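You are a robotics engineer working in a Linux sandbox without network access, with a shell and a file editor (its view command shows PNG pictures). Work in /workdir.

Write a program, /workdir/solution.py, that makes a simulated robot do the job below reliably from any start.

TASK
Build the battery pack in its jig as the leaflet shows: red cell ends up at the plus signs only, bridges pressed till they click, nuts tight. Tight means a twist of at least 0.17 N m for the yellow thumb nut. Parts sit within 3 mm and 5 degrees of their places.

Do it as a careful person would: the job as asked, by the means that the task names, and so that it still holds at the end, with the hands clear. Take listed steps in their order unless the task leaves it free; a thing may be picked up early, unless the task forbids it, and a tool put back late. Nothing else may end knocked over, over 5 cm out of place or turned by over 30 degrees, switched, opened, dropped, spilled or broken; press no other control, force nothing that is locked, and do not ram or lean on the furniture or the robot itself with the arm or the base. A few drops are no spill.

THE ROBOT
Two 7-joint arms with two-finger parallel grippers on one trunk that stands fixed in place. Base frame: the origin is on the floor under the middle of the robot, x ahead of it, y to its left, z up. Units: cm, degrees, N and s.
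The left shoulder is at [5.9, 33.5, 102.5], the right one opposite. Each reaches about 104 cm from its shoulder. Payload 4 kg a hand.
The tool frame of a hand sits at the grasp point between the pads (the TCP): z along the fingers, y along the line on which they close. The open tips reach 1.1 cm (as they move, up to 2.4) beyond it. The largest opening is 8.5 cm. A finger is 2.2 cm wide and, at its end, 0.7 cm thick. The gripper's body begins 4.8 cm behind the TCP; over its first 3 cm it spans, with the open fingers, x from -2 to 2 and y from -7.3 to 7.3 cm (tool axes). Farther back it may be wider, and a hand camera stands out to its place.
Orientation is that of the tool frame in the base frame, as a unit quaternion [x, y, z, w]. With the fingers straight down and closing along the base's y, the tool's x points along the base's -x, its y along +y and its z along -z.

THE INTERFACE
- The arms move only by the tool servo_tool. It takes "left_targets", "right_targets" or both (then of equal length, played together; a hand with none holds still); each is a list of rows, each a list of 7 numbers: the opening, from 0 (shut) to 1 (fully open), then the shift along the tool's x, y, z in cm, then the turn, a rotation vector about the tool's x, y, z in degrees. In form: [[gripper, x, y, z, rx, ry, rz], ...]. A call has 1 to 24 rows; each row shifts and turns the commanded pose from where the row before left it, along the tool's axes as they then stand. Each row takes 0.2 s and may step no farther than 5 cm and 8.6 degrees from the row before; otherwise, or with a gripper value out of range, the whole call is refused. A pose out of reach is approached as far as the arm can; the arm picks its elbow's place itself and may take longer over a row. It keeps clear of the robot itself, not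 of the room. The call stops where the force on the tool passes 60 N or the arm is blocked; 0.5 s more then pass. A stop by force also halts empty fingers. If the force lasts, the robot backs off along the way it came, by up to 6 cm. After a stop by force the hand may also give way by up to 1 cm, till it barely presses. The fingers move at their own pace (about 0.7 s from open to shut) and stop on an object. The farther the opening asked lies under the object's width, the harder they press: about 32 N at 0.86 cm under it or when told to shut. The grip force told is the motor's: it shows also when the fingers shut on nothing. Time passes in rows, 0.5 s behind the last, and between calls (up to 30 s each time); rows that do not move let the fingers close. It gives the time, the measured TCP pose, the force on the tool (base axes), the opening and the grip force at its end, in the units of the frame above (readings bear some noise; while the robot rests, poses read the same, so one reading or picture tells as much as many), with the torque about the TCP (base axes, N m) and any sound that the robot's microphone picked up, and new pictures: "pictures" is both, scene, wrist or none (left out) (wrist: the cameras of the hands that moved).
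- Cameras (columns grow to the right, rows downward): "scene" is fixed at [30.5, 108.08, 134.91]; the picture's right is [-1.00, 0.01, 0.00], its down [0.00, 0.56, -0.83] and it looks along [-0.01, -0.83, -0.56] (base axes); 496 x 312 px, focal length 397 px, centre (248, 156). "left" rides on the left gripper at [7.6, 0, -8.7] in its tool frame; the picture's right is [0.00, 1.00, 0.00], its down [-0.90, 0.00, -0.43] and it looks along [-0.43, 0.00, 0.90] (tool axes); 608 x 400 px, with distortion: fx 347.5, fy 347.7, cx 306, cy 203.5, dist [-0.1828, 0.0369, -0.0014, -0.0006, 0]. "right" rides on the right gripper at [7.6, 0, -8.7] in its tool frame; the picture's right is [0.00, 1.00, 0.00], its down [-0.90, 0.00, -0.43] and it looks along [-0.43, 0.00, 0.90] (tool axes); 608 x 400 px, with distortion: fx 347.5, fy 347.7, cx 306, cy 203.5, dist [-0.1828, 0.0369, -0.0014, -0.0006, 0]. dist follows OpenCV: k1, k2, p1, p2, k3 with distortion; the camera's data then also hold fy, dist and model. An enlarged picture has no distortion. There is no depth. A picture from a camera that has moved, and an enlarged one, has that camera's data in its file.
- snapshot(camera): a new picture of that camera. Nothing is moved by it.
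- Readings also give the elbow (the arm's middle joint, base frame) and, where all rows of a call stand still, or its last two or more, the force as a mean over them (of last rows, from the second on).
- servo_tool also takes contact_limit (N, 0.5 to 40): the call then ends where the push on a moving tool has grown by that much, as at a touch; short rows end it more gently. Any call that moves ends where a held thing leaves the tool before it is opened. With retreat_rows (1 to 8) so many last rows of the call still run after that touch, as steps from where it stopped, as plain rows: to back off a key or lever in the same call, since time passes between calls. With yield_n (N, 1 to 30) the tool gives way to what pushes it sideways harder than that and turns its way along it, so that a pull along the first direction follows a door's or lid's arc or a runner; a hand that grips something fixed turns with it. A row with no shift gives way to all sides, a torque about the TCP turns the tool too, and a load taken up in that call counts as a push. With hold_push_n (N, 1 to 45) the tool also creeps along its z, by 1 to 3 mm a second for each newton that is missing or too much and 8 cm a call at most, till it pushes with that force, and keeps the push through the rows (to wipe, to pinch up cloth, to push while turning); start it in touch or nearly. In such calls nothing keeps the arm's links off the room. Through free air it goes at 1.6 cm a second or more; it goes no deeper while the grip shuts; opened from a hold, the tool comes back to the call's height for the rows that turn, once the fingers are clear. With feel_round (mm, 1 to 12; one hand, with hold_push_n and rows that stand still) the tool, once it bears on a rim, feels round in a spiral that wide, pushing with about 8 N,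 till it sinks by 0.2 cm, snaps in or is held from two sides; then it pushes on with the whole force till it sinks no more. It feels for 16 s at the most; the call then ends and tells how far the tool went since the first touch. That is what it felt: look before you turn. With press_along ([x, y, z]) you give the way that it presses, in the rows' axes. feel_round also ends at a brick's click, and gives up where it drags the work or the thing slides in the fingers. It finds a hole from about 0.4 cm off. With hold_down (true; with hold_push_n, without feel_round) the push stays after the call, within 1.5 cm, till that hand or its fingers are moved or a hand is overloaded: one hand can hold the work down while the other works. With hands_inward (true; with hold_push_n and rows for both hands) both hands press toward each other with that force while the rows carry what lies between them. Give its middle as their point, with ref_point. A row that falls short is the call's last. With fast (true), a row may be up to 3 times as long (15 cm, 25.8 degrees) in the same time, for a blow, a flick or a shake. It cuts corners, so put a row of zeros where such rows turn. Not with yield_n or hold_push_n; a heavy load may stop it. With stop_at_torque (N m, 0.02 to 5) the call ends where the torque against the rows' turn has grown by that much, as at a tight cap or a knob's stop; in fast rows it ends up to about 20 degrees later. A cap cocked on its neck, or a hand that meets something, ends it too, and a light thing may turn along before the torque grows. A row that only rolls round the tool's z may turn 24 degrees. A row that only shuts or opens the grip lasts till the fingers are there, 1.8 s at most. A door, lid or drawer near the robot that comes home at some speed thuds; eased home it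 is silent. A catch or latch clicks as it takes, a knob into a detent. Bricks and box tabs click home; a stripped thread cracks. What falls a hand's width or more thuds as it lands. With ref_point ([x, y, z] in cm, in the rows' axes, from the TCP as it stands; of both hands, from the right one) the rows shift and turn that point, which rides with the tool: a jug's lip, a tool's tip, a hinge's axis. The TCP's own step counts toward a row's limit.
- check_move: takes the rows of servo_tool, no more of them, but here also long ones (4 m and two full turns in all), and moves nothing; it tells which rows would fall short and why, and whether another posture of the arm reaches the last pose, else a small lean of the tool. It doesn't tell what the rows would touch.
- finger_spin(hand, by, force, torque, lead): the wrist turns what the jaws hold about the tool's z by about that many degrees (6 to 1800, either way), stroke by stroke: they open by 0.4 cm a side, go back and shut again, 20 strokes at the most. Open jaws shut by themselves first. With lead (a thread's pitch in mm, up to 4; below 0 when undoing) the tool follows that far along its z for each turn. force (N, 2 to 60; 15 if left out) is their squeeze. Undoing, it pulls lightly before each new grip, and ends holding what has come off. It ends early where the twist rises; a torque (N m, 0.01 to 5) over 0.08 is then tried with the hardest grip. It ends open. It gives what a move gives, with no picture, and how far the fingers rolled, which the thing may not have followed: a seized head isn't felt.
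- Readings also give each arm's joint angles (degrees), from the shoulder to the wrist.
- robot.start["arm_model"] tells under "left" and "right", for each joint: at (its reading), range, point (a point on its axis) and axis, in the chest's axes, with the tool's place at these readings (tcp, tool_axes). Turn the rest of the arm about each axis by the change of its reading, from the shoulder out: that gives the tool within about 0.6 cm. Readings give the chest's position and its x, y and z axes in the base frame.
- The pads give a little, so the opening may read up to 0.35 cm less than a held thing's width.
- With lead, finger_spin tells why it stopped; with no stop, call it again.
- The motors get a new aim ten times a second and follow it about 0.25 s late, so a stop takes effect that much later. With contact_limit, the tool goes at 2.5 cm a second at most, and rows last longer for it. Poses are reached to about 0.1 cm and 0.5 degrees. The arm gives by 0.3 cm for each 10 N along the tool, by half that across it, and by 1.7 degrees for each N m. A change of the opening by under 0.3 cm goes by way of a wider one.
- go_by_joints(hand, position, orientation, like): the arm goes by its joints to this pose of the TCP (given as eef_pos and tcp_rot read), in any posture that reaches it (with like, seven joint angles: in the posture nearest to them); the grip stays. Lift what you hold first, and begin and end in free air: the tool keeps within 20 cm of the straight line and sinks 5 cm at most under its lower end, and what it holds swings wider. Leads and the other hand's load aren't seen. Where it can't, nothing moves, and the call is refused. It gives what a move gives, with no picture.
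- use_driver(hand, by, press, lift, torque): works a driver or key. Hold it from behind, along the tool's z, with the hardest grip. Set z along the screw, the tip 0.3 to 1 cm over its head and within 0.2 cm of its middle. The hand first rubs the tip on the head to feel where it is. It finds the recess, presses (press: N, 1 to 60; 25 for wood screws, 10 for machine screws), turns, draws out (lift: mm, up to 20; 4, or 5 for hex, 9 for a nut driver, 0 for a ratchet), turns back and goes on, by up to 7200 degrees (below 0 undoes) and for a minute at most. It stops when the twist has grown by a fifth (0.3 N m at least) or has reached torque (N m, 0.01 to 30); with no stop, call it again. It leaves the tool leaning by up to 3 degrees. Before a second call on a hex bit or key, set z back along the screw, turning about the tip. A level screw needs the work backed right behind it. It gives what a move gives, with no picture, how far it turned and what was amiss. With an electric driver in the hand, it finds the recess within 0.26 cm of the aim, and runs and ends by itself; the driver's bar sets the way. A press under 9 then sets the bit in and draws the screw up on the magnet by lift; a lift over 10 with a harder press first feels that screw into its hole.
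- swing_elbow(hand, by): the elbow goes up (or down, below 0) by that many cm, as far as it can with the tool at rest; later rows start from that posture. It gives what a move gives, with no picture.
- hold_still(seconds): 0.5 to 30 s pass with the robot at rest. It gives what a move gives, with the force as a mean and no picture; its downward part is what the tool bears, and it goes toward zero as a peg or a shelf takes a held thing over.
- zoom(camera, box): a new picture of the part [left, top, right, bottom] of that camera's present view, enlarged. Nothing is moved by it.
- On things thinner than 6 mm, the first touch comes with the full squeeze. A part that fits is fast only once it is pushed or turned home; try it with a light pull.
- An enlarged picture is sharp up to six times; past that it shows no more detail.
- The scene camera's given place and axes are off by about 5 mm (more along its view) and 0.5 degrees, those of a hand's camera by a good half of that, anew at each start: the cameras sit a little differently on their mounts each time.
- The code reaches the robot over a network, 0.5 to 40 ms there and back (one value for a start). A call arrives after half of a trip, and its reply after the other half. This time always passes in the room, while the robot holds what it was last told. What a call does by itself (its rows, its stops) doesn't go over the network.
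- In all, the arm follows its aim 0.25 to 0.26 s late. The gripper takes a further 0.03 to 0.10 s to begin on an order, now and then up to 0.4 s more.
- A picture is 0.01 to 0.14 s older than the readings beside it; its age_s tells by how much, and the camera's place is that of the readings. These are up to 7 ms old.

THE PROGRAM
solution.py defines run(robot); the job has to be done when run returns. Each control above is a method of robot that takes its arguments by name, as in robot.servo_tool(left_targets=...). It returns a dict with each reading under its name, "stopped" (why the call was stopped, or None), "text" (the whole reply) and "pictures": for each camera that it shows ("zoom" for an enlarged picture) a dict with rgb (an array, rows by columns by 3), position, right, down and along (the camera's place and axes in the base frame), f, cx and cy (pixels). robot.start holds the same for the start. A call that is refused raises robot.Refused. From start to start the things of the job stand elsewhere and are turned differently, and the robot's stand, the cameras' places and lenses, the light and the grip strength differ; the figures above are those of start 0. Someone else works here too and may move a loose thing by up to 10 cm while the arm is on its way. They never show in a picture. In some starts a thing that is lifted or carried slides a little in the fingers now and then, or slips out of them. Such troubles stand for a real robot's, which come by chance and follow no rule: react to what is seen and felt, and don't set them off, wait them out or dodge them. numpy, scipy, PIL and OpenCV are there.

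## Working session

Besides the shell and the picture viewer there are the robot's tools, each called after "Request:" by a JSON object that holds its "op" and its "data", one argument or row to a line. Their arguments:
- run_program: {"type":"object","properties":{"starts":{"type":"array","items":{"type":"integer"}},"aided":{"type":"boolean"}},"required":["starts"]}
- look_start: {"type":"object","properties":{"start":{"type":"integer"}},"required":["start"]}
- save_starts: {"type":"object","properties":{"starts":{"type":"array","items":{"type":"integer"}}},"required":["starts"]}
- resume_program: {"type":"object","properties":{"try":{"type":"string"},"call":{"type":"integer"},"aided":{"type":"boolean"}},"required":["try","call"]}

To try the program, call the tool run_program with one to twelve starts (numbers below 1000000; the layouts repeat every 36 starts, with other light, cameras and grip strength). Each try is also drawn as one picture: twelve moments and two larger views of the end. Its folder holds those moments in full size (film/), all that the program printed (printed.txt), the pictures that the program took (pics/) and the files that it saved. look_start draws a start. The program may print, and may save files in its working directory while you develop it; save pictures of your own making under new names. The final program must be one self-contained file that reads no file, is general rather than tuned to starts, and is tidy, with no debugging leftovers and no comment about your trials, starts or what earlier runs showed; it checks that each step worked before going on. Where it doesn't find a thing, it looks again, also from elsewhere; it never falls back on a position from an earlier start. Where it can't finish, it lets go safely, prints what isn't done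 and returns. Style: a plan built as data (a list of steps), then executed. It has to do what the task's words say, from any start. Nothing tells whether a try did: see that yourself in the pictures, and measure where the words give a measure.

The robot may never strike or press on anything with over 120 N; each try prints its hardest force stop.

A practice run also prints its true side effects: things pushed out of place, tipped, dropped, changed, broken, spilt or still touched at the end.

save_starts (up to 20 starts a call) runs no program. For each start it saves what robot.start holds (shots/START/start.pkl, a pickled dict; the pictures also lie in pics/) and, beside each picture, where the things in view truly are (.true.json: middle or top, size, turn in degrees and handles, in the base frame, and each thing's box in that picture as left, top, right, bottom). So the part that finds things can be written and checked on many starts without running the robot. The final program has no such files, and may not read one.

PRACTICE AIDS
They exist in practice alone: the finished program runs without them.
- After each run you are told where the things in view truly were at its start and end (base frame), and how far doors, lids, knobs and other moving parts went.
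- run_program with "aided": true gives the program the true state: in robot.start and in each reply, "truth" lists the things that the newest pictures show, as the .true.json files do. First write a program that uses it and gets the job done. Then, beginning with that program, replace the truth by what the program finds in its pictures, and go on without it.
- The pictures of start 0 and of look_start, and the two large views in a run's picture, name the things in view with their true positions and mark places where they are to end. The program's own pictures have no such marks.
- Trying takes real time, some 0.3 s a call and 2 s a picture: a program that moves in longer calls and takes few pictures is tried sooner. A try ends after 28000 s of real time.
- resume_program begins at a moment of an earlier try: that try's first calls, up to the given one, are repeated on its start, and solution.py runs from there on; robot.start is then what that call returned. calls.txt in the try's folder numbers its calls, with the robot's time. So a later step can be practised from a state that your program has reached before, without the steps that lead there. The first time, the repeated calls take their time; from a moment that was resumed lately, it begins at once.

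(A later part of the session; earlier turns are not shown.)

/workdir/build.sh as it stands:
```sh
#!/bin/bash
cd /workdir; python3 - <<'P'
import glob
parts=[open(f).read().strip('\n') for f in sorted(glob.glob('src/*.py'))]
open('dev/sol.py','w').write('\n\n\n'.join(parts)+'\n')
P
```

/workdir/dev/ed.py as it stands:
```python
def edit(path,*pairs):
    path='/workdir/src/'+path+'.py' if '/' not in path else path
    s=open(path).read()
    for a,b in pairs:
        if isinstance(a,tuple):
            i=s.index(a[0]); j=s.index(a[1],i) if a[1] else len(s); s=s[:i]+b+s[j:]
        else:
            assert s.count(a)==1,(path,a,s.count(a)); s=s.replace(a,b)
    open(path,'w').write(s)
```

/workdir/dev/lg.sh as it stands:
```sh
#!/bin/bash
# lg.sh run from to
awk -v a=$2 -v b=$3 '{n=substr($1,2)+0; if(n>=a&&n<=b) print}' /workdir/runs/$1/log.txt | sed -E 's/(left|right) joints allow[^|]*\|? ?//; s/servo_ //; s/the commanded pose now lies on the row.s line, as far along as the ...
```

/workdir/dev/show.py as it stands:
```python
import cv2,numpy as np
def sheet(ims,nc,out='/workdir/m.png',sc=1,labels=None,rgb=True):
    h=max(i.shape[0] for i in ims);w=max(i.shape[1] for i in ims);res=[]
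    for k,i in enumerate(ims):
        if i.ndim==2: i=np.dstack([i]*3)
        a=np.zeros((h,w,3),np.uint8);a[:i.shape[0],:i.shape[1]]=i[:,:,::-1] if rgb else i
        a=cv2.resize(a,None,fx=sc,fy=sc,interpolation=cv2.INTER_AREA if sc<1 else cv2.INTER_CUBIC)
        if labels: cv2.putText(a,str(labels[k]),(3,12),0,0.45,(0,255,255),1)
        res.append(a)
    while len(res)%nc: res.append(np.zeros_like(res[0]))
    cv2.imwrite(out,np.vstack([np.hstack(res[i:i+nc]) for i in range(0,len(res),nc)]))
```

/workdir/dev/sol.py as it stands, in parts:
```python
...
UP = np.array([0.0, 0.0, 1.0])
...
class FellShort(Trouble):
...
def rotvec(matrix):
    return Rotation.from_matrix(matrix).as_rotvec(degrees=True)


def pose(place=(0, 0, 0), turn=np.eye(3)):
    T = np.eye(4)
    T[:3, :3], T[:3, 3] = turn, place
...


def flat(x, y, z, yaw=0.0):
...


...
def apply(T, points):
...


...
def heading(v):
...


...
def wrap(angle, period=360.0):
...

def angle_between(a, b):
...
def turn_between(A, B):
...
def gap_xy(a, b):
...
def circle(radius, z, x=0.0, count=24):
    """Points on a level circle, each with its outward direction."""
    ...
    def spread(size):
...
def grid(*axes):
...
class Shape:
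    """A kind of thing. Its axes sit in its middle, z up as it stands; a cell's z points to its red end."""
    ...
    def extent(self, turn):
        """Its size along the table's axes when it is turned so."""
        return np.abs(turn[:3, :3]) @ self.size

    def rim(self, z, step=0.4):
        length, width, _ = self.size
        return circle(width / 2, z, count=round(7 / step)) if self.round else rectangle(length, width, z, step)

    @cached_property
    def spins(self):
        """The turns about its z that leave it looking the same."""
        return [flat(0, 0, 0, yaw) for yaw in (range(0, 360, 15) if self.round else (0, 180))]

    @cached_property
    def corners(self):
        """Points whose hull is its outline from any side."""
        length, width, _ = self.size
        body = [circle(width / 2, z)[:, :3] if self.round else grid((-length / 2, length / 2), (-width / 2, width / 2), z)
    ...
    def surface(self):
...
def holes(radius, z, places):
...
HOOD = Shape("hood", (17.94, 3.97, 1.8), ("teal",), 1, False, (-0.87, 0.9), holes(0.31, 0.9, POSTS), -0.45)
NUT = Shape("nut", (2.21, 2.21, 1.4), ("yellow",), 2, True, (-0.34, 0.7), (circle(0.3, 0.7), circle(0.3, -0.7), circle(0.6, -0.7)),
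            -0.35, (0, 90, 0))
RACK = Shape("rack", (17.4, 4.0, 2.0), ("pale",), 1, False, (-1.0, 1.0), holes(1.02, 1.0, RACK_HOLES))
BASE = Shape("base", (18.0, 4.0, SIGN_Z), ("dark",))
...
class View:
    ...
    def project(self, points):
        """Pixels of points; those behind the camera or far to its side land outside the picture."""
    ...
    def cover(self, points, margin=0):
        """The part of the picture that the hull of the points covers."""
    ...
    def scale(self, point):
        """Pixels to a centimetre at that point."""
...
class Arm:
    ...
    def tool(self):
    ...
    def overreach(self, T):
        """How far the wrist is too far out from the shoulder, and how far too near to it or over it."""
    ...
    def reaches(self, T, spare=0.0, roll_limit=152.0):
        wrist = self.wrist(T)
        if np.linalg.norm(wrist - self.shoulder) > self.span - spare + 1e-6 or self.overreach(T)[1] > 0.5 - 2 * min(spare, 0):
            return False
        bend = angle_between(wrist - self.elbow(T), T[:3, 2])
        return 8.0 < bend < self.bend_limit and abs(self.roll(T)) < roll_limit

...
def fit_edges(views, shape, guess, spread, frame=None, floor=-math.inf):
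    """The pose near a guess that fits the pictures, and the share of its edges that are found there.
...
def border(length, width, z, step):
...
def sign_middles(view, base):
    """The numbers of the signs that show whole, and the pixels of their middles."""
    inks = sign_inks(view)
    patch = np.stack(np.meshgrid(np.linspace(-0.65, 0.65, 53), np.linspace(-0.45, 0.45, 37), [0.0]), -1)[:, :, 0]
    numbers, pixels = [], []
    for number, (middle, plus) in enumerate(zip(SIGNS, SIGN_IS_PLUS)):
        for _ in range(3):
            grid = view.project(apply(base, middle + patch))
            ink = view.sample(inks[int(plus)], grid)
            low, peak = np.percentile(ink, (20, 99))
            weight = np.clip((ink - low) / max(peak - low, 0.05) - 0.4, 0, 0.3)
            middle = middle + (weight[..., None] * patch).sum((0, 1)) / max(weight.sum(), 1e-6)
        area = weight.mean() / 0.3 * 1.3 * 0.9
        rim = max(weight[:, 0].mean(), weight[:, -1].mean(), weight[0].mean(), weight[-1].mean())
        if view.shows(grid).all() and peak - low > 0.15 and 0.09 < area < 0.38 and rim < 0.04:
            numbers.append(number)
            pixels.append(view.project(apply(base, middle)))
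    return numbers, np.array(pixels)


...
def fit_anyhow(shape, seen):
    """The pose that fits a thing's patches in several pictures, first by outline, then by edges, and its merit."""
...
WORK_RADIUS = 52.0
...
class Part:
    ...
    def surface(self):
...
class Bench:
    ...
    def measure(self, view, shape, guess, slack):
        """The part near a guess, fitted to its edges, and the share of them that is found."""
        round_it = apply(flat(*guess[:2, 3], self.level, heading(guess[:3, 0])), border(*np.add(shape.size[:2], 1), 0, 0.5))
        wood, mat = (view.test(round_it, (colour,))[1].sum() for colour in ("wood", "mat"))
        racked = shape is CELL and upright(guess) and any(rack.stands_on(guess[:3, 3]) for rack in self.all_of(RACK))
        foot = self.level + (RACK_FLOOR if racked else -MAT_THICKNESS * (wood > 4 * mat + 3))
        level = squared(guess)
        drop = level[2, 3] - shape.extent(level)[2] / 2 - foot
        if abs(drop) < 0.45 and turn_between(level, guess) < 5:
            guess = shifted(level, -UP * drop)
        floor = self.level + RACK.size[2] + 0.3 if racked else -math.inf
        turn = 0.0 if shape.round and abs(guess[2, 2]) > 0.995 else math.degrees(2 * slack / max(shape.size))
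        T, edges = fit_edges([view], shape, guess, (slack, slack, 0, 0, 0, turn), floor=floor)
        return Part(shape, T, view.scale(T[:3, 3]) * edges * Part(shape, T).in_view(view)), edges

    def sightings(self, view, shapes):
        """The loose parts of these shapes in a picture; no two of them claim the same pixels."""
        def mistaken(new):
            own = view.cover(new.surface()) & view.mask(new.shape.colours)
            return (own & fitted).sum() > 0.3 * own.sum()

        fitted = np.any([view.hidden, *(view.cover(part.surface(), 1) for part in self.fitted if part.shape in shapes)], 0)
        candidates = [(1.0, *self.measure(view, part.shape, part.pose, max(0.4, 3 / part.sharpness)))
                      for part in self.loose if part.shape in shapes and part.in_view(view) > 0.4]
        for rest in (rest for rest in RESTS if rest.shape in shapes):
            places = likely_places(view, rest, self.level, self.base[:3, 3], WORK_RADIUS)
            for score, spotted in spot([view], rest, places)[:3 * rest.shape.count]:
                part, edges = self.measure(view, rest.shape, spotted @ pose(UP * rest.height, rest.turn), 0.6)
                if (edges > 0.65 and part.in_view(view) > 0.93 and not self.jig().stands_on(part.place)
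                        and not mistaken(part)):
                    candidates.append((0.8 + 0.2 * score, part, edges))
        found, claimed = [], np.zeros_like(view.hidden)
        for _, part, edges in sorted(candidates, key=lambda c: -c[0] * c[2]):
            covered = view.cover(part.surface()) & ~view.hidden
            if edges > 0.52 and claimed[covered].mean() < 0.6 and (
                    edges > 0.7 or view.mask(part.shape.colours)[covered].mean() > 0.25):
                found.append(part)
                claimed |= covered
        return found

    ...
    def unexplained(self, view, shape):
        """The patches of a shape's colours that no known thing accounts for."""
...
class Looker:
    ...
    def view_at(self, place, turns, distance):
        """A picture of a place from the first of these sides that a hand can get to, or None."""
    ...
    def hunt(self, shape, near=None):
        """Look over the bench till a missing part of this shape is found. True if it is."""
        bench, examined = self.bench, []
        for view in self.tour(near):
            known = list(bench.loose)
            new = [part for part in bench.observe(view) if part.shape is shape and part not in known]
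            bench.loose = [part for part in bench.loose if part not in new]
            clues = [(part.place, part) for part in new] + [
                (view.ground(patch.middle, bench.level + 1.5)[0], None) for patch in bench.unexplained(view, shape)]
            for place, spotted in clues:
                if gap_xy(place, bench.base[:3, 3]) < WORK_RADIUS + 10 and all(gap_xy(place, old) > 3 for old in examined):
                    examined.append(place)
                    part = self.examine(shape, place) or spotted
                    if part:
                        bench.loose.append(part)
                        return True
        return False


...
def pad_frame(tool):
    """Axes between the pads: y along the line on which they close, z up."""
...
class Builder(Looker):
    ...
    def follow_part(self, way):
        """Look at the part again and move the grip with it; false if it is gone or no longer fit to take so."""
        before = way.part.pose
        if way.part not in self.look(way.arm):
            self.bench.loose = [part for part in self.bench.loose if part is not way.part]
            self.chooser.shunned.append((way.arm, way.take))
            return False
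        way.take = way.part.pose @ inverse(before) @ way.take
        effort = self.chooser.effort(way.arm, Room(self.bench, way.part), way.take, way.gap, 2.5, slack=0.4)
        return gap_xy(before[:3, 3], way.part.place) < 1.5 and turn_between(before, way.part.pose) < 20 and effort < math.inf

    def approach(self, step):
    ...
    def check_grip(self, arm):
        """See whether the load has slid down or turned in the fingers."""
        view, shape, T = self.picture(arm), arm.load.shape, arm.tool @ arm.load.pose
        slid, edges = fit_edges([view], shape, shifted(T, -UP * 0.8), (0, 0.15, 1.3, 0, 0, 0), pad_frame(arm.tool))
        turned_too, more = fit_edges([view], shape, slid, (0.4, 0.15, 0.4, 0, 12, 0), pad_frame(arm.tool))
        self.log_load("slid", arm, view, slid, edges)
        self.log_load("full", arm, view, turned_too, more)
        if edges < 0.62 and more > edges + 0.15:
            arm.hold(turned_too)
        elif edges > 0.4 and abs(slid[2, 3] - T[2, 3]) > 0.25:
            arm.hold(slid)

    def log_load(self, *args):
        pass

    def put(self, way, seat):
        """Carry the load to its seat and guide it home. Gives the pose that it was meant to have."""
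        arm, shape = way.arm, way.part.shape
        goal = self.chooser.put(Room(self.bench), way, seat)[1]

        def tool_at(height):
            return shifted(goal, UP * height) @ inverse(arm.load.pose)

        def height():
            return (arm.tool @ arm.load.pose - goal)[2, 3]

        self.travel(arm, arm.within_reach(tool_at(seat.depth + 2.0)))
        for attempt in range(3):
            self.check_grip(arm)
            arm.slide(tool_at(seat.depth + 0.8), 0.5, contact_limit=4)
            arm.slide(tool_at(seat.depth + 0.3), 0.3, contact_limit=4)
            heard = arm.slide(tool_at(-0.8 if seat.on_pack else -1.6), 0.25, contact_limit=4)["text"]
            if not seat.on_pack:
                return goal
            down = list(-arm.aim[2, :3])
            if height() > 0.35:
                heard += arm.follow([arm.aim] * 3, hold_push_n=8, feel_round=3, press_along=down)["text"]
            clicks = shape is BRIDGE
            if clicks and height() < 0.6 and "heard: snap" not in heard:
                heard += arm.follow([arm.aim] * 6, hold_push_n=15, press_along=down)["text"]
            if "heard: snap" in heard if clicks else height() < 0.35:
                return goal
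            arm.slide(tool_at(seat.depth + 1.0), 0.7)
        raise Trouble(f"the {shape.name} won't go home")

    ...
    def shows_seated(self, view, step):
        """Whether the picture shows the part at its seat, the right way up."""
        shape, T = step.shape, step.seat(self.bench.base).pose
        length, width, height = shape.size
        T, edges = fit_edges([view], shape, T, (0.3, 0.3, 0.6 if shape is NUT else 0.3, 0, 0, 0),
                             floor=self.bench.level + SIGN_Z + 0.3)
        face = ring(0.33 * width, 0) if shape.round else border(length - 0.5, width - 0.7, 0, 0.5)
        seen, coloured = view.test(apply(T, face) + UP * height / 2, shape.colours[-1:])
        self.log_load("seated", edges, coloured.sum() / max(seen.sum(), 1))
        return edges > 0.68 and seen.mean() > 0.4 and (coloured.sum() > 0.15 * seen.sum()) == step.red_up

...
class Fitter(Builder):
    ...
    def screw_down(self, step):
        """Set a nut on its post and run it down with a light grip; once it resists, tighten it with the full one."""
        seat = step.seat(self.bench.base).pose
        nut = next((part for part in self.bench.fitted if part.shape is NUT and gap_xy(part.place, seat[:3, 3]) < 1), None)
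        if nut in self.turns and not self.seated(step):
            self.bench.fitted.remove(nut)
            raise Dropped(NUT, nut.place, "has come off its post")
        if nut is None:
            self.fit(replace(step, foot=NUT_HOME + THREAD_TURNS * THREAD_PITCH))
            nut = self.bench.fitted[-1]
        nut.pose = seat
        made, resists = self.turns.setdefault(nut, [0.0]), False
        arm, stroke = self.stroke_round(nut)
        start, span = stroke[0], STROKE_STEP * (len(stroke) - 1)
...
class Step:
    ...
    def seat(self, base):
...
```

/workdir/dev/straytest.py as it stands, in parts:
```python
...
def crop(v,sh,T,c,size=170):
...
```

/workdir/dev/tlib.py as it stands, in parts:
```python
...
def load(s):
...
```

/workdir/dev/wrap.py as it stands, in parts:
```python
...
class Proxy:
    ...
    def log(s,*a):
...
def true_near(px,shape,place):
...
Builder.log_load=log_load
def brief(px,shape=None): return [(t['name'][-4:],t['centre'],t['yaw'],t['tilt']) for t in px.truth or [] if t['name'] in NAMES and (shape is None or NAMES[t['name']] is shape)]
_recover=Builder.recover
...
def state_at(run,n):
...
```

```bash
cd /workdir && dev/lg.sh 021_start7 274 350 | cut -c1-200; cat dev/straytest.py
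```

```text
[274 387s] take l 3 [68.16,22.95,79.8] F [0.1,0.5,-0.9] g 1.99 28.8 
[274 387s] FAKE DROP at row 16
[275 392s] put>travel l 20 [61.9,0.8,89.76] F [-0.8,-0.7,-0.8] g 0.0 23.3 the held thing left the tool; the commanded pose is now the measured one
[275 392s] PRINT Trouble: the bridge slipped out of the fingers.
[275 392s] TROUBLE the bridge slipped out of the fingers
[276 393s] recover>grip l 1 [61.9,0.8,89.76] F [0.8,-0.1,0.0] g 0.0 23.0 
[277 394s] recover l 3 [61.78,0.9,95.84] F [-0.5,-0.1,-0.4] g 0.0 22.6 
[278 397s] recover r hold_s 0 {seconds: 2} [34.91,-63.98,108.04] F [0.2,-0.3,1.0] g 5.03 0.0 
[279 399s] recover>hunt>tour>view_at>travel l 8 [65.79,-1.65,98.85] F [0.8,0.0,0.1] g 8.48 0.1 
[281 400s] recover>hunt>tour>view_at snapshot left pic 62
[282 404s] recover>hunt>examine>views_round>view_at>travel l 14 [70.08,5.32,88.84] F [-0.1,0.4,-0.9] g 8.48 0.0 
[284 405s] recover>hunt>examine>views_round>view_at snapshot left pic 63
[285 408s] recover>hunt>examine>views_round>view_at>travel l 12 [72.05,6.29,89.17] F [-0.1,-0.3,-0.2] g 8.48 0.1 
[287 409s] recover>hunt>examine>views_round>view_at snapshot left pic 64
[288 411s] recover>hunt>examine>views_round>view_at>travel l 10 [73.15,9.42,88.98] F [-0.3,-0.3,-0.7] g 8.48 0.0 
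[290 412s] recover>hunt>examine>views_round>view_at snapshot left pic 65
[291 415s] recover>hunt>examine>views_round>view_at>travel l 12 [71.86,11.19,88.71] F [-0.6,-0.5,0.2] g 8.48 0.0 
[293 416s] recover>hunt>examine>views_round>view_at snapshot left pic 66
[293 416s] AFTER DROP bridge [61.9 0.8 89.76] [(idge,[60.5,1.0,82.6],90.0,0),(idge,[71.8,8.1,74.9],-112.0,180),(idge,[63.9,11.2,74.9],-131.0,0)] lacks 0
[294 419s] approach>travel l 8 [63.79,11.04,83.07] F [0.3,0.0,-0.4] g 3.27 0.0 
[296 420s] approach>follow_part>look snapshot left pic 67
[297 422s] approach l 3 {cl: 6} [63.93,11.04,79.34] F [0.3,0.9,-0.3] g 3.27 0.1 
[299 423s] approach>follow_part>look snapshot left pic 68
[300 424s] take l 2 [63.9,11.27,78.5] F [-0.2,0.4,0.4] g 3.27 0.0 
[301 426s] take l 4 {cl: 4} [63.93,11.16,77.16] F [-0.5,-0.9,-0.4] g 3.27 0.2 
[302 427s] take>grip l 1 [63.93,11.16,77.18] F [0.1,-0.1,-0.8] g 1.99 28.4 
[303 428s] take l 3 [63.91,11.12,79.77] F [-0.3,-0.3,-1.2] g 1.99 29.0 
[304 434s] put>travel l 24 [60.61,-3.32,89.53] F [-0.7,0.8,-0.5] g 1.99 28.6 
[305 435s] put>travel l 4 [60.58,-3.53,87.39] F [0.4,0.1,-0.6] g 1.99 29.0 
[307 436s] put>check_grip snapshot left pic 69
[307 436s] LOAD slid bridge pitch 0 fit [ 0. 0. -0.03] turn 0.0 e 0.88 true [-0.01 -0.04 -0.07] 0
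[307 436s] LOAD full bridge pitch 0 fit [-0.09 -0. 0.11] turn 1.8 e 0.92 true [-0.01 -0.04 -0.07] 0
[308 437s] put l 3 {cl: 4} [60.52,-3.59,86.37] F [-0.3,-0.3,-0.5] g 1.99 29.4 
[309 438s] put l 2 {cl: 4} [60.52,-3.48,85.96] F [-0.4,-0.4,1.0] g 1.99 28.7 
[310 440s] put l 8 {cl: 4} [60.5,-3.56,84.81] F [0.0,0.5,-0.1] g 1.99 28.5 heard: snap | stopped in row 8 : TOUCH; 
[311 441s] let_go>grip l 1 [60.49,-3.56,84.8] F [0.6,0.8,-0.2] g 3.06 0.0 
[312 442s] let_go l 2 [60.47,-3.54,86.74] F [-0.6,0.2,0.2] g 3.06 0.1 
[314 443s] snapshot left pic 70
[314 443s] SEATED 0.99 1.00
[314 443s] DONE 8 real 632 [[-36,15,16,82,-4,83,5],[25,59,-26,47,23,77,46]]
[315 446s] approach>travel l 13 [71.71,8.3,83.26] F [-0.4,-1.1,0.1] g 3.26 0.1 
[317 447s] approach>follow_part>look snapshot left pic 71
[318 450s] approach l 3 {cl: 6} [72.0,7.81,79.02] F [0.3,-0.2,0.6] g 3.26 0.0 
[320 450s] approach>follow_part>look snapshot left pic 72
[321 452s] take l 2 [71.85,7.74,78.43] F [0.3,-0.8,-0.3] g 3.26 0.0 
[322 453s] take l 3 {cl: 4} [71.71,7.92,77.28] F [0.5,1.1,0.0] g 3.26 0.1 
[323 454s] take>grip l 1 [71.77,7.84,77.36] F [0.9,-0.6,1.2] g 2.01 28.8 
[324 455s] take l 3 [71.71,7.95,79.76] F [-0.1,-0.3,-0.5] g 2.01 28.6 
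[325 459s] put>travel l 19 [60.39,-8.15,87.68] F [-1.1,-0.5,-1.5] g 2.01 29.1 
[327 460s] put>check_grip snapshot left pic 73
[327 460s] LOAD slid bridge pitch 0 fit [ 0. -0.02 -0.07] turn 0.0 e 0.65 true [ 0.28 -0.04 -0.11] 180
[327 460s] LOAD full bridge pitch 0 fit [ 0.11 -0.02 -0.19] turn 0.1 e 0.70 true [ 0.28 -0.04 -0.11] 180
[328 461s] put l 3 {cl: 4} [60.54,-8.12,86.45] F [-0.3,0.1,-0.8] g 2.01 28.9 
[329 462s] put l 2 {cl: 4} [60.45,-8.06,86.01] F [0.1,-0.2,-0.4] g 2.01 29.1 
[330 464s] put l 8 {cl: 4} [60.66,-8.14,85.37] F [0.2,-0.2,1.0] g 2.01 28.8 stopped in row 6 : TOUCH; 
[331 481s] put l 3 {hold_push_n: 8,feel_round: 3} [60.99,-7.94,85.35] F [-1.5,1.4,7.8] g 2.01 29.5 the left tool went since the first touch: [0.34,0.22,-0.01]
[332 483s] put l 6 {hold_push_n: 15} [61.02,-7.97,85.35] F [-3.7,2.8,15.2] g 2.01 28.8 
[333 484s] put l 3 [60.58,-8.17,85.58] F [0.7,0.6,1.5] g 2.01 29.0 
[335 485s] put>check_grip snapshot left pic 74
[335 485s] LOAD slid bridge pitch 0 fit [ 0. -0.03 0.03] turn 0.0 e 0.60 true [ 0.27 0.02 -0.07] 179
[335 485s] LOAD full bridge pitch 0 fit [ 0.05 -0.01 -0.07] turn -0.2 e 0.64 true [ 0.27 0.02 -0.07] 179
[336 486s] put l 2 {cl: 4} [60.65,-8.12,86.13] F [0.9,0.2,-0.4] g 2.01 28.3 
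[337 487s] put l 1 {cl: 4} [60.55,-8.19,85.8] F [-0.3,0.1,-0.1] g 2.01 28.4 
[338 488s] put l 7 {cl: 4} [60.56,-8.07,85.37] F [0.3,0.6,1.5] g 2.01 28.7 stopped in row 5 : TOUCH; 
[339 505s] put l 3 {hold_push_n: 8,feel_round: 3} [60.85,-7.89,85.33] F [-2.7,-1.1,9.6] g 2.01 29.1 the left tool went since the first touch: [0.34,0.18,0.0]
[340 507s] put l 6 {hold_push_n: 15} [60.86,-7.9,85.33] F [-3.4,-0.2,14.8] g 2.01 29.1 
[341 508s] put l 3 [60.55,-7.95,85.61] F [-0.1,-0.6,-0.4] g 2.01 28.9 
[343 509s] put>check_grip snapshot left pic 75
[343 509s] LOAD slid bridge pitch 0 fit [-0. -0.01 -0.02] turn 0.0 e 0.67 true [ 0.26 -0.03 -0.13] 179
[343 509s] LOAD full bridge pitch 0 fit [ 0.06 -0. -0.12] turn -0.2 e 0.67 true [ 0.26 -0.03 -0.13] 179
[344 510s] put l 2 {cl: 4} [60.59,-8.09,86.21] F [0.2,-0.9,-1.2] g 2.01 28.9 
[345 511s] put l 1 {cl: 4} [60.49,-8.15,85.85] F [-0.5,0.6,-0.5] g 2.01 29.1 
[346 512s] put l 7 {cl: 4} [60.63,-8.17,85.35] F [-0.4,-0.2,0.3] g 2.01 28.0 stopped in row 5 : TOUCH; 
[347 529s] put l 3 {hold_push_n: 8,feel_round: 3} [61.01,-7.93,85.33] F [-2.7,0.4,8.9] g 2.01 28.7 the left tool went since the first touch: [0.35,0.2,-0.01]
[348 531s] put l 6 {hold_push_n: 15} [61.03,-7.95,85.33] F [-3.2,2.2,14.9] g 2.01 29.5 
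[349 532s] put l 3 [60.56,-7.91,85.43] F [0.3,-1.1,-0.6] g 2.01 29.0 
[349 532s] PRINT Trouble: the bridge wont go home.
[349 532s] TROUBLE the bridge wont go home
[350 533s] recover l 3 [60.59,-7.91,88.1] F [0.9,0.7,0.0] g 2.01 28.7 
import sys; sys.path.insert(0,'/workdir/dev')
from wrap import *
from show import sheet
def samples():
    for f in sorted(glob.glob('/workdir/runs/020_*/drop_*.pkl')):
        name,t,ns,place=pickle.load(open(f,'rb')); run=f.split('/')[3]
        if not ns: continue
        sh=SHAPES[name]; c=np.array(t['centre']); b=state_at(run,ns[-1]); vs=[]
        for n in ns:
            v,d=view_at(run,n)
            if b.bench.leaflet is not None: v.hidden|=v.cover(apply(b.bench.leaflet,LEAFLET_SURFACE))
            for p in b.bench.loose:
                if (p.shape is sh or (sh is SPACER and p.shape is RACK)) and np.linalg.norm(p.place-c)>1: v.hidden|=v.cover(p.surface(),2)
            vs.append(v)
        yield run,ns,sh,t,c,b,vs
def crop(v,sh,T,c,size=170):
    R=int(v.scale(c)*(11 if sh.size[0]>9 else 4.5 if sh is CELL else 3)); m=v.project(c)
    im=cv2.resize(cv2.getRectSubPix(v.rgb,(2*R,2*R),tuple(m)),(size,size),interpolation=cv2.INTER_CUBIC)
    if T is not None:
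        for q in v.project(apply(T,visible_edges(sh,apply(inverse(T),v.eye))[0])): cv2.circle(im,tuple(np.rint((q-m+R)*size/2/R-0.5).astype(int)),0,(0,255,255),-1)
    return im
if __name__=='__main__':
    ims=[];lab=[]
    for run,ns,sh,t,c,b,vs in samples():
        t0=time.time()
        seen=[min(ps,key=lambda p:np.linalg.norm(p.middle-v.project(c))) for v in vs for ps in [[p for p in patches(v,sh,74.2) if np.linalg.norm(p.middle-v.project(c))/v.scale(c)<4]] if ps]
        if len(seen)<2: print(run[9:],ns[0],sh.name,'only',len(seen)); continue
        T,miss=fit_anyhow(sh,seen)
        tilt=angle_between(T[:3,2],UP); err=np.linalg.norm(T[:3,3]-c); dt=min(abs(tilt-t['tilt']),abs(180-tilt-t['tilt']) if sh is SPACER else 999)
        if err>0.2 or dt>6 or miss<0.6: print(run[9:],ns[0],sh.name,len(seen),'err',T[:3,3]-c,'tilt %.0f/%d miss %.3f  %.1fs'%(tilt,t['tilt'],miss,time.time()-t0))
        if sh in(BRIDGE,NUT) and t['tilt']>20:
            for v in vs: ims.append(crop(v,sh,T,c,200)); lab.append(f'{run[9:]}/{ns[0]}')
    sheet(ims,6,labels=lab)
```

```bash
cd /workdir && cat > /tmp/t1.py <<'E'
import sys; sys.path.insert(0,'/workdir/dev')
from straytest import *
run='021_start7'; c=np.array([71.8,8.1,74.9]); ns=[284,287,290,293]
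b=state_at(run,280); vs=[view_at(run,n)[0] for n in ns]
seen=[]
for v in vs:
    ps=[p for p in b.bench.unexplained(v,BRIDGE)]
    print([ (np.linalg.norm(p.middle-v.project(c))/v.scale(c)).round(1) for p in ps])
    seen+=[p for p in ps if np.linalg.norm(p.middle-v.project(c))/v.scale(c)<4]
T,m=fit_anyhow(BRIDGE,seen); print(T,m)
U=flat(*c,-112)@pose(turn=END_OVER_END)
for G in (U,flat(*c,-112)):
    print([fit_edges([v],BRIDGE,G,(0.5,0.5,0.5,20,20,20))[1] for v in vs], fit_edges(vs,BRIDGE,G,(0.5,0.5,0.5,20,20,20)))
U=fit_edges(vs,BRIDGE,U,(0.5,0.5,0.5,20,20,20))[0]
sheet([crop(v,BRIDGE,X,c,300) for X in (None,T,U) for v in vs],4)
E
python3 /tmp/t1.py
```

```text
[np.float64(0.2)]
[np.float64(0.5)]
[np.float64(0.4)]
[np.float64(0.1)]
[[-0.36  0.93 -0.02 71.86]
 [-0.93 -0.36 -0.    8.03]
 [-0.01  0.02  1.   74.63]
 [ 0.    0.    0.    1.  ]] 0.5595338854580739
[0.6403462886810303, 0.6132075190544128, 0.6037735939025879, 0.6388250589370728] (array([[-0.36, -0.93,  0.03, 71.85],
       [-0.93,  0.36, -0.  ,  8.03],
       [-0.01, -0.03, -1.  , 74.94],
       [ 0.  ,  0.  ,  0.  ,  1.  ]]), 0.5085331201553345)
[0.7979947328567505, 0.620456874370575, 0.6332183480262756, 0.7176752686500549] (array([[-0.36,  0.93, -0.02, 71.86],
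       [-0.93, -0.36, -0.  ,  8.03],
       [-0.01,  0.01,  1.  , 74.64],
       [ 0.  ,  0.  ,  0.  ,  1.  ]]), 0.6143554449081421)
```

View /workdir/m.png

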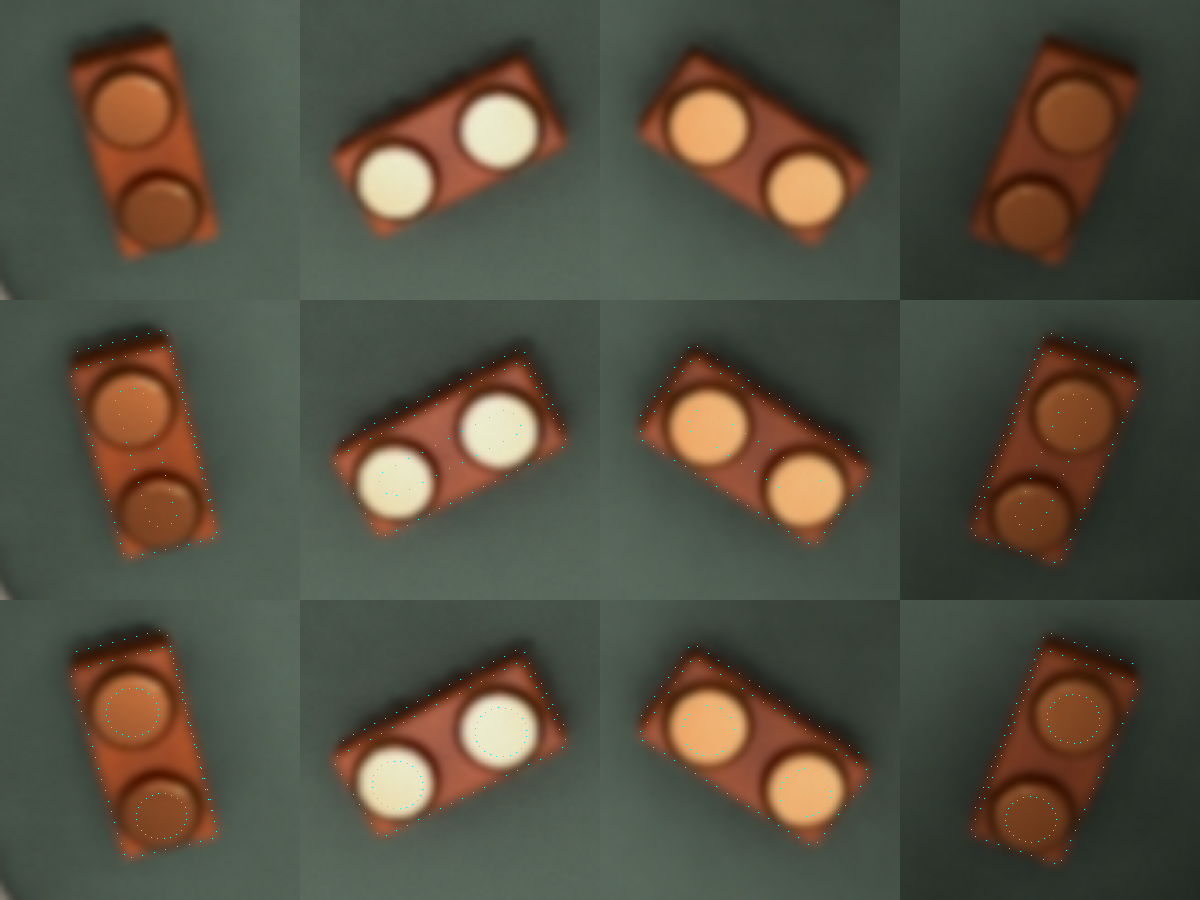

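```bash
cd /workdir && cat >> /tmp/t1.py <<'E'
import copy
for r in (0.66,0.7,0.74,0.78,0.82):
  for x in (1.1,1.15):
   for z in (-0.75,-0.62):
    S=replace(BRIDGE,marks=(BRIDGE.marks[0],*holes(r,z,(-x,x))))
    T,e=fit_edges(vs,S,U,(0.5,0.5,0.5,20,20,20)); print(r,x,z,T[:3,3],round(e,3))
E
python3 /tmp/t1.py | tail -20
```

```text
0.66 1.1 -0.75 [71.86  8.03 74.89] 0.756
0.66 1.1 -0.62 [71.86  8.03 74.93] 0.785
0.66 1.15 -0.75 [71.85  8.03 74.91] 0.812
0.66 1.15 -0.62 [71.86  8.03 74.93] 0.827
0.7 1.1 -0.75 [71.85  8.03 74.89] 0.836
0.7 1.1 -0.62 [71.85  8.03 74.93] 0.833
0.7 1.15 -0.75 [71.86  8.03 74.87] 0.847
0.7 1.15 -0.62 [71.86  8.03 74.94] 0.852
0.74 1.1 -0.75 [71.87  8.03 74.92] 0.822
0.74 1.1 -0.62 [71.86  8.03 74.93] 0.801
0.74 1.15 -0.75 [71.86  8.04 74.88] 0.838
0.74 1.15 -0.62 [71.86  8.03 74.95] 0.846
0.78 1.1 -0.75 [71.86  8.03 74.94] 0.759
0.78 1.1 -0.62 [71.87  8.04 74.98] 0.717
0.78 1.15 -0.75 [71.86  8.03 74.95] 0.768
0.78 1.15 -0.62 [71.86  8.03 74.93] 0.784
0.82 1.1 -0.75 [71.85  8.04 74.95] 0.724
0.82 1.1 -0.62 [71.86  8.02 74.95] 0.69
0.82 1.15 -0.75 [71.85  8.02 74.98] 0.714
0.82 1.15 -0.62 [71.85  8.   74.9 ] 0.744
```

```bash
cd /workdir && python3 - <<'E'
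import sys; sys.path.insert(0,'/workdir/dev')
from ed import edit
edit('15_parts',("holes(0.5, -0.75, (-1.15, 1.15))","holes(0.72, -0.75, (-1.15, 1.15))"))
E
./build.sh; python3 /tmp/t1.py | sed -n 5,9p;  python3 dev/straytest.py; dev/lg.sh 021_start0 75 125 | cut -c1-170; grep -h SEATED runs/021_*/log.txt | awk '{print $4,$5}' | sort | head -20 | tr '\n' ';'
```

```text
[[-0.37 -0.93  0.01 71.86]
 [-0.93  0.37  0.    8.04]
 [-0.01 -0.01 -1.   74.88]
 [ 0.    0.    0.    1.  ]] 0.7313091891969185
[0.9250549077987671, 0.9105691313743591, 0.8617886304855347, 0.9387436509132385] (array([[-0.37, -0.93,  0.01, 71.86],
46 67 bridge 3 err [-0.07 -0.05  0.21] tilt 1/0 miss 0.754  0.5s
46 329 cell 3 err [ 1.42 -0.83  1.34] tilt 92/90 miss 0.143  0.6s
51 302 bridge 3 err [0.11 1.75 0.65] tilt 30/90 miss 0.152  0.6s
53 200 cell 3 err [-0.08  0.03  0.1 ] tilt 180/180 miss 0.577  0.3s
53 337 cell 3 err [-0.03  0.1   0.08] tilt 92/90 miss 0.412  0.4s
55 175 bridge 3 err [-0.04  0.02  0.2 ] tilt 93/90 miss 0.635  0.4s
[75 126s] recover>hunt>examine>views_round>view_at snapshot left pic 20
[75 126s] AFTER DROP cell [45.43 36.98 89.26] [(cell,[24.1,52.9,77.4],81.0,0),(cell,[32.5,54.0,77.8],-90.0,180),(cell,[26.8,40.6,77.4],17.0,0),(cell,[32.5,48.4,77.8],-90.
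[76 130s] approach>travel l 7 [46.46,34.29,86.96] F [0.2,-1.0,0.1] g 7.8 0.1 
[78 131s] approach>follow_part>look snapshot left pic 21
[79 134s] approach l 3 {cl: 6} [46.3,33.97,82.95] F [0.2,-0.2,-0.2] g 7.8 0.1 
[81 135s] approach>follow_part>look snapshot left pic 22
[82 136s] take l 2 [46.28,34.1,82.49] F [0.0,-1.5,1.1] g 7.8 0.2 
[83 138s] take l 7 {cl: 4} [46.13,34.11,79.86] F [-0.1,0.0,0.1] g 7.8 0.2 
[84 139s] take>grip l 1 [46.16,34.11,79.9] F [-0.2,0.7,-0.5] g 6.5 31.7 
[85 140s] take l 3 [46.25,34.16,82.38] F [-0.7,-1.0,-0.3] g 6.5 32.1 
[86 145s] put>travel l 22 [56.0,31.94,78.76] F [0.1,-0.1,0.3] g 6.5 32.0 
[88 146s] put>check_grip snapshot left pic 23
[88 146s] LOAD slid cell pitch 0 fit [ 0. -0.05 -0. ] turn 0.0 e 0.97 true [ 0.03 -0.03 -0.07] 90
[88 146s] LOAD full cell pitch 0 fit [ 0.03 -0.04 -0.03] turn -0.1 e 1.00 true [ 0.03 -0.03 -0.07] 90
[89 148s] put l 3 {cl: 4} [55.95,32.04,77.45] F [0.0,-0.2,-1.1] g 6.5 31.7 
[90 149s] put l 2 {cl: 4} [55.89,32.03,77.0] F [-0.1,0.3,0.5] g 6.5 31.6 
[91 150s] put l 10 {cl: 4} [56.01,32.03,76.31] F [-0.9,0.6,0.4] g 6.5 31.8 stopped in row 5 : TOUCH; 
[92 151s] let_go>grip l 1 [56.01,32.03,76.3] F [0.3,0.0,-0.1] g 7.59 0.0 
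[93 152s] let_go l 4 [56.06,31.99,79.4] F [0.6,0.6,0.4] g 7.59 0.0 
[94 161s] approach>travel l 19 [55.97,41.29,82.51] F [1.3,0.4,0.9] g 3.07 0.1 
[96 162s] approach>follow_part>look snapshot left pic 24
[97 165s] approach l 3 {cl: 6} [55.99,38.3,79.64] F [-0.1,0.4,-0.5] g 3.07 0.0 
[99 166s] approach>follow_part>look snapshot left pic 25
[100 167s] take l 2 [55.94,38.01,79.28] F [-0.5,-0.3,0.1] g 3.07 0.1 
[101 170s] take l 9 {cl: 4} [55.95,35.62,76.97] F [0.4,0.1,0.5] g 3.07 0.0 
[102 171s] take>grip l 1 [55.93,35.64,76.92] F [0.0,0.5,-0.8] g 1.79 31.7 
[103 172s] take l 3 [55.96,35.62,79.48] F [-0.7,-0.1,0.2] g 1.79 31.2 
[104 178s] put>travel l 24 [59.87,30.11,88.61] F [-0.6,0.5,-0.7] g 1.79 31.3 
[105 179s] put>travel l 3 [59.97,30.12,83.68] F [0.5,-0.6,-0.8] g 1.79 31.9 
[107 180s] put>check_grip snapshot left pic 26
[107 180s] LOAD slid cell pitch 45 fit [ 0. -0.02 -0.02] turn -0.0 e 0.83 true [0.05 0.05 0.05] 1
[107 180s] LOAD full cell pitch 45 fit [-0.04 -0.03 -0.13] turn 0.3 e 0.81 true [0.05 0.05 0.05] 1
[108 181s] put l 3 {cl: 4} [60.08,30.27,82.36] F [0.9,0.1,-0.3] g 1.79 31.7 
[109 182s] put l 2 {cl: 4} [59.95,30.11,82.03] F [-0.4,0.1,-0.4] g 1.79 31.4 
[110 184s] put l 10 {cl: 4} [60.02,30.18,81.08] F [-0.1,1.3,-0.4] g 1.79 31.6 stopped in row 6 : TOUCH; 
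[111 185s] let_go>grip l 1 [60.0,30.21,81.06] F [-0.2,0.3,0.2] g 2.89 0.1 
[112 186s] let_go l 4 [59.94,27.46,83.91] F [0.1,0.3,-0.4] g 2.89 0.0 
[113 190s] approach>travel l 13 [60.05,31.95,88.03] F [-0.4,-0.1,0.0] g 3.09 0.0 
[115 191s] approach>follow_part>look snapshot left pic 27
[116 193s] approach l 3 {cl: 6} [59.96,32.01,84.22] F [-0.1,-0.4,0.3] g 3.09 0.0 
[118 194s] approach>follow_part>look snapshot left pic 28
[119 195s] take l 2 [59.99,31.77,83.57] F [0.6,0.2,-0.6] g 3.09 0.1 
[120 197s] take l 7 {cl: 4} [59.98,31.88,81.14] F [-0.2,0.3,-0.7] g 3.09 0.1 
[121 198s] take>grip l 1 [59.99,31.92,81.19] F [0.2,-0.8,0.7] g 1.78 31.9 
[122 199s] take l 3 [59.97,32.0,83.56] F [-0.1,-0.8,-1.0] g 1.78 32.1 
[123 204s] put>travel l 19 [45.55,37.15,86.82] F [0.0,-0.4,0.1] g 1.78 32.3 
[125 205s] put>check_grip snapshot left pic 29
[125 205s] LOAD slid cell pitch 0 fit [ 0. -0.06 -0.1 ] turn 0.0 e 0.85 true [-0.03 0.04 -0.11] 1
[125 205s] LOAD full cell pitch 0 fit [ 0.06 -0.06 -0.06] turn -1.7 e 0.92 true [-0.03 0.04 -0.11] 1
0.79 0.99;0.79 1.00;0.80 0.97;0.86 0.43;0.86 0.99;0.88 1.00;0.88 1.00;0.88 1.00;0.89 0.48;0.89 0.73;0.89 1.00;0.90 0.00;0.91 0.50;0.91 0.70;0.91 1.00;0.92 0.00;0.92 1.00;0.93 0.80;0.93 1.00;0.94 0.00;
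```

View /workdir/m.png

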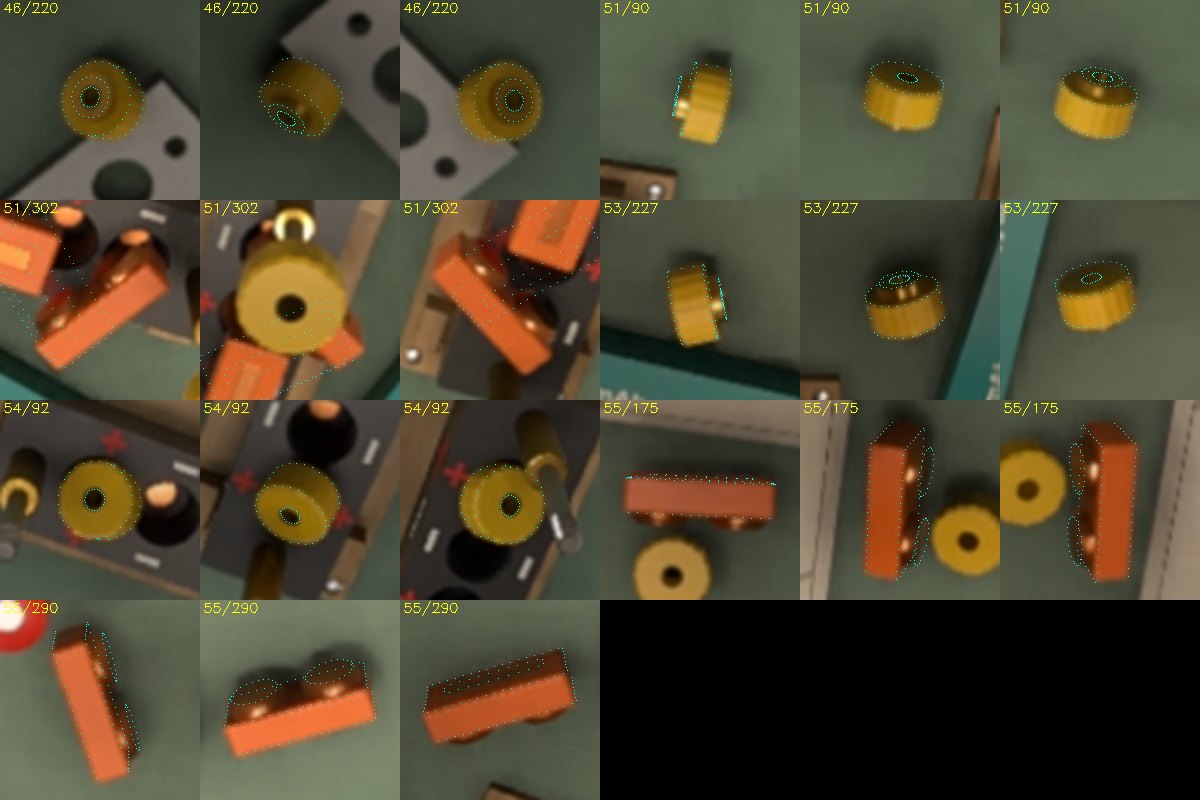

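```bash
cd /workdir && cat > /tmp/e.py <<'E'
import sys; sys.path.insert(0,'/workdir/dev')
from ed import edit
edit('15_parts',("holes(0.72, -0.75, (-1.15, 1.15))","holes(0.72, -0.65, (-1.15, 1.15))"),
 (("        length, width, _ = self.size\n        body = [","    @cached_property\n    def surface"),
  '''        x, y, _ = np.array(self.size) / 2
        low, high = self.body
        body = [circle(y, z)[:, :3] if self.round else grid((-x, x), (-y, y), z) for z in (low, high)]
        return np.vstack(body + [mark[::2, :3] for mark in self.marks if not low <= mark[0, 2] <= high])

'''),
 (('NUT = Shape','RACK = Shape'),'''NUT = Shape("nut", (2.21, 2.21, 1.4), ("yellow",), 2, True, (-0.34, 0.7),
            (circle(0.3, 0.7), circle(0.3, -0.7), circle(0.6, -0.7)), -0.35, (0, 90, 0))
'''))
edit('30_arm',("""        if np.linalg.norm(wrist - self.shoulder) > self.span - spare + 1e-6 or self.overreach(T)[1] > 0.5 - 2 * min(spare, 0):
""","""        too_far = np.linalg.norm(wrist - self.shoulder) > self.span - spare + 1e-6
        if too_far or self.overreach(T)[1] > 0.5 - 2 * min(spare, 0):
"""))
edit('50_bench',("""        round_it = apply(flat(*guess[:2, 3], self.level, heading(guess[:3, 0])), border(*np.add(shape.size[:2], 1), 0, 0.5))
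""","""        under = flat(*guess[:2, 3], self.level, heading(guess[:3, 0]))
        round_it = apply(under, border(*np.add(shape.size[:2], 1), 0, 0.5))
"""),
("""        fitted = np.any([view.hidden, *(view.cover(part.surface(), 1) for part in self.fitted if part.shape in shapes)], 0)
""","""        fitted = np.any([view.hidden] + [view.cover(part.surface(), 1)
                                         for part in self.fitted if part.shape in shapes], 0)
"""))
edit('70_looking',("""                if gap_xy(place, bench.base[:3, 3]) < WORK_RADIUS + 10 and all(gap_xy(place, old) > 3 for old in examined):
""","""                fresh = all(gap_xy(place, old) > 3 for old in examined)
                if fresh and gap_xy(place, bench.base[:3, 3]) < WORK_RADIUS + 10:
"""))
edit('80_building',("""        return gap_xy(before[:3, 3], way.part.place) < 1.5 and turn_between(before, way.part.pose) < 20 and effort < math.inf
""","""        still_there = gap_xy(before[:3, 3], way.part.place) < 1.5 and turn_between(before, way.part.pose) < 20
        return still_there and effort < math.inf
"""),
("""        self.log_load("slid", arm, view, slid, edges)
        self.log_load("full", arm, view, turned_too, more)
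""",""),
("""    def log_load(self, *args):
        pass

""",""),
("""        self.log_load("seated", edges, coloured.sum() / max(seen.sum(), 1))
""",""),("for attempt in range(3)","for _ in range(3)"))
edit('85_nuts',("""        nut = next((part for part in self.bench.fitted if part.shape is NUT and gap_xy(part.place, seat[:3, 3]) < 1), None)
""","""        nut = next((part for part in self.bench.fitted
                    if part.shape is NUT and gap_xy(part.place, seat[:3, 3]) < 1), None)
"""))
edit('/workdir/dev/wrap.py',(("def log_load","def brief"),'''_fit_edges=sol.fit_edges
def fit_edges_logged(views,shape,guess,spread,*a,**k):
    W,edges=_fit_edges(views,shape,guess,spread,*a,**k); fr=sys._getframe(1); who=fr.f_code.co_name
    if who=='shows_seated': fr.f_locals['self'].robot.log('   SEATED %.2f'%edges,(W-guess)[:3,3])
    if who=='check_grip':
        arm=fr.f_locals['arm']; px=arm.robot
        N=arm.tool@arm.load.pose; t=true_near(px,arm.load.shape,W[:3,3]); F=pad_frame(arm.tool)[:3,:3]
        tr=None if t is None else (np.array(t['centre'])-N[:3,3])@F
        px.log('   LOAD','full' if spread[0] else 'slid',shape.name,'pitch %.0f'%angle_between(arm.tool[:3,2],-UP),'fit',(W-N)[:3,3]@F,'turn %.1f'%(rotvec(W[:3,:3]@N[:3,:3].T)@F)[1],'e %.2f'%edges,'true',tr,t and t['tilt'])
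    return W,edges
sol.fit_edges=fit_edges_logged
'''))
E
python3 /tmp/e.py && ./build.sh && python3 dev/lint.py; python3 /tmp/t1.py | sed -n 5,8p; python3 dev/straytest.py; cp dev/sol.py solution.py; cp dev/sol.py dev/final_v1.py
```

```text
UNDEFINED top x
UNDEFINED top y
UNDEFINED top angle
UNDEFINED top z
unknown attrs set()
long lines []
[[-0.37 -0.93  0.01 71.86]
 [-0.93  0.37 -0.    8.03]
 [-0.   -0.01 -1.   74.93]
 [ 0.    0.    0.    1.  ]] 0.7265299917021016
46 67 bridge 3 err [-0.08 -0.05  0.21] tilt 1/0 miss 0.761  0.4s
46 329 cell 3 err [ 1.42 -0.83  1.34] tilt 92/90 miss 0.143  0.5s
51 302 bridge 3 err [0.08 1.44 0.16] tilt 17/90 miss 0.147  0.5s
53 200 cell 3 err [-0.08  0.03  0.1 ] tilt 180/180 miss 0.577  0.3s
53 337 cell 3 err [-0.03  0.1   0.08] tilt 92/90 miss 0.412  0.4s
```

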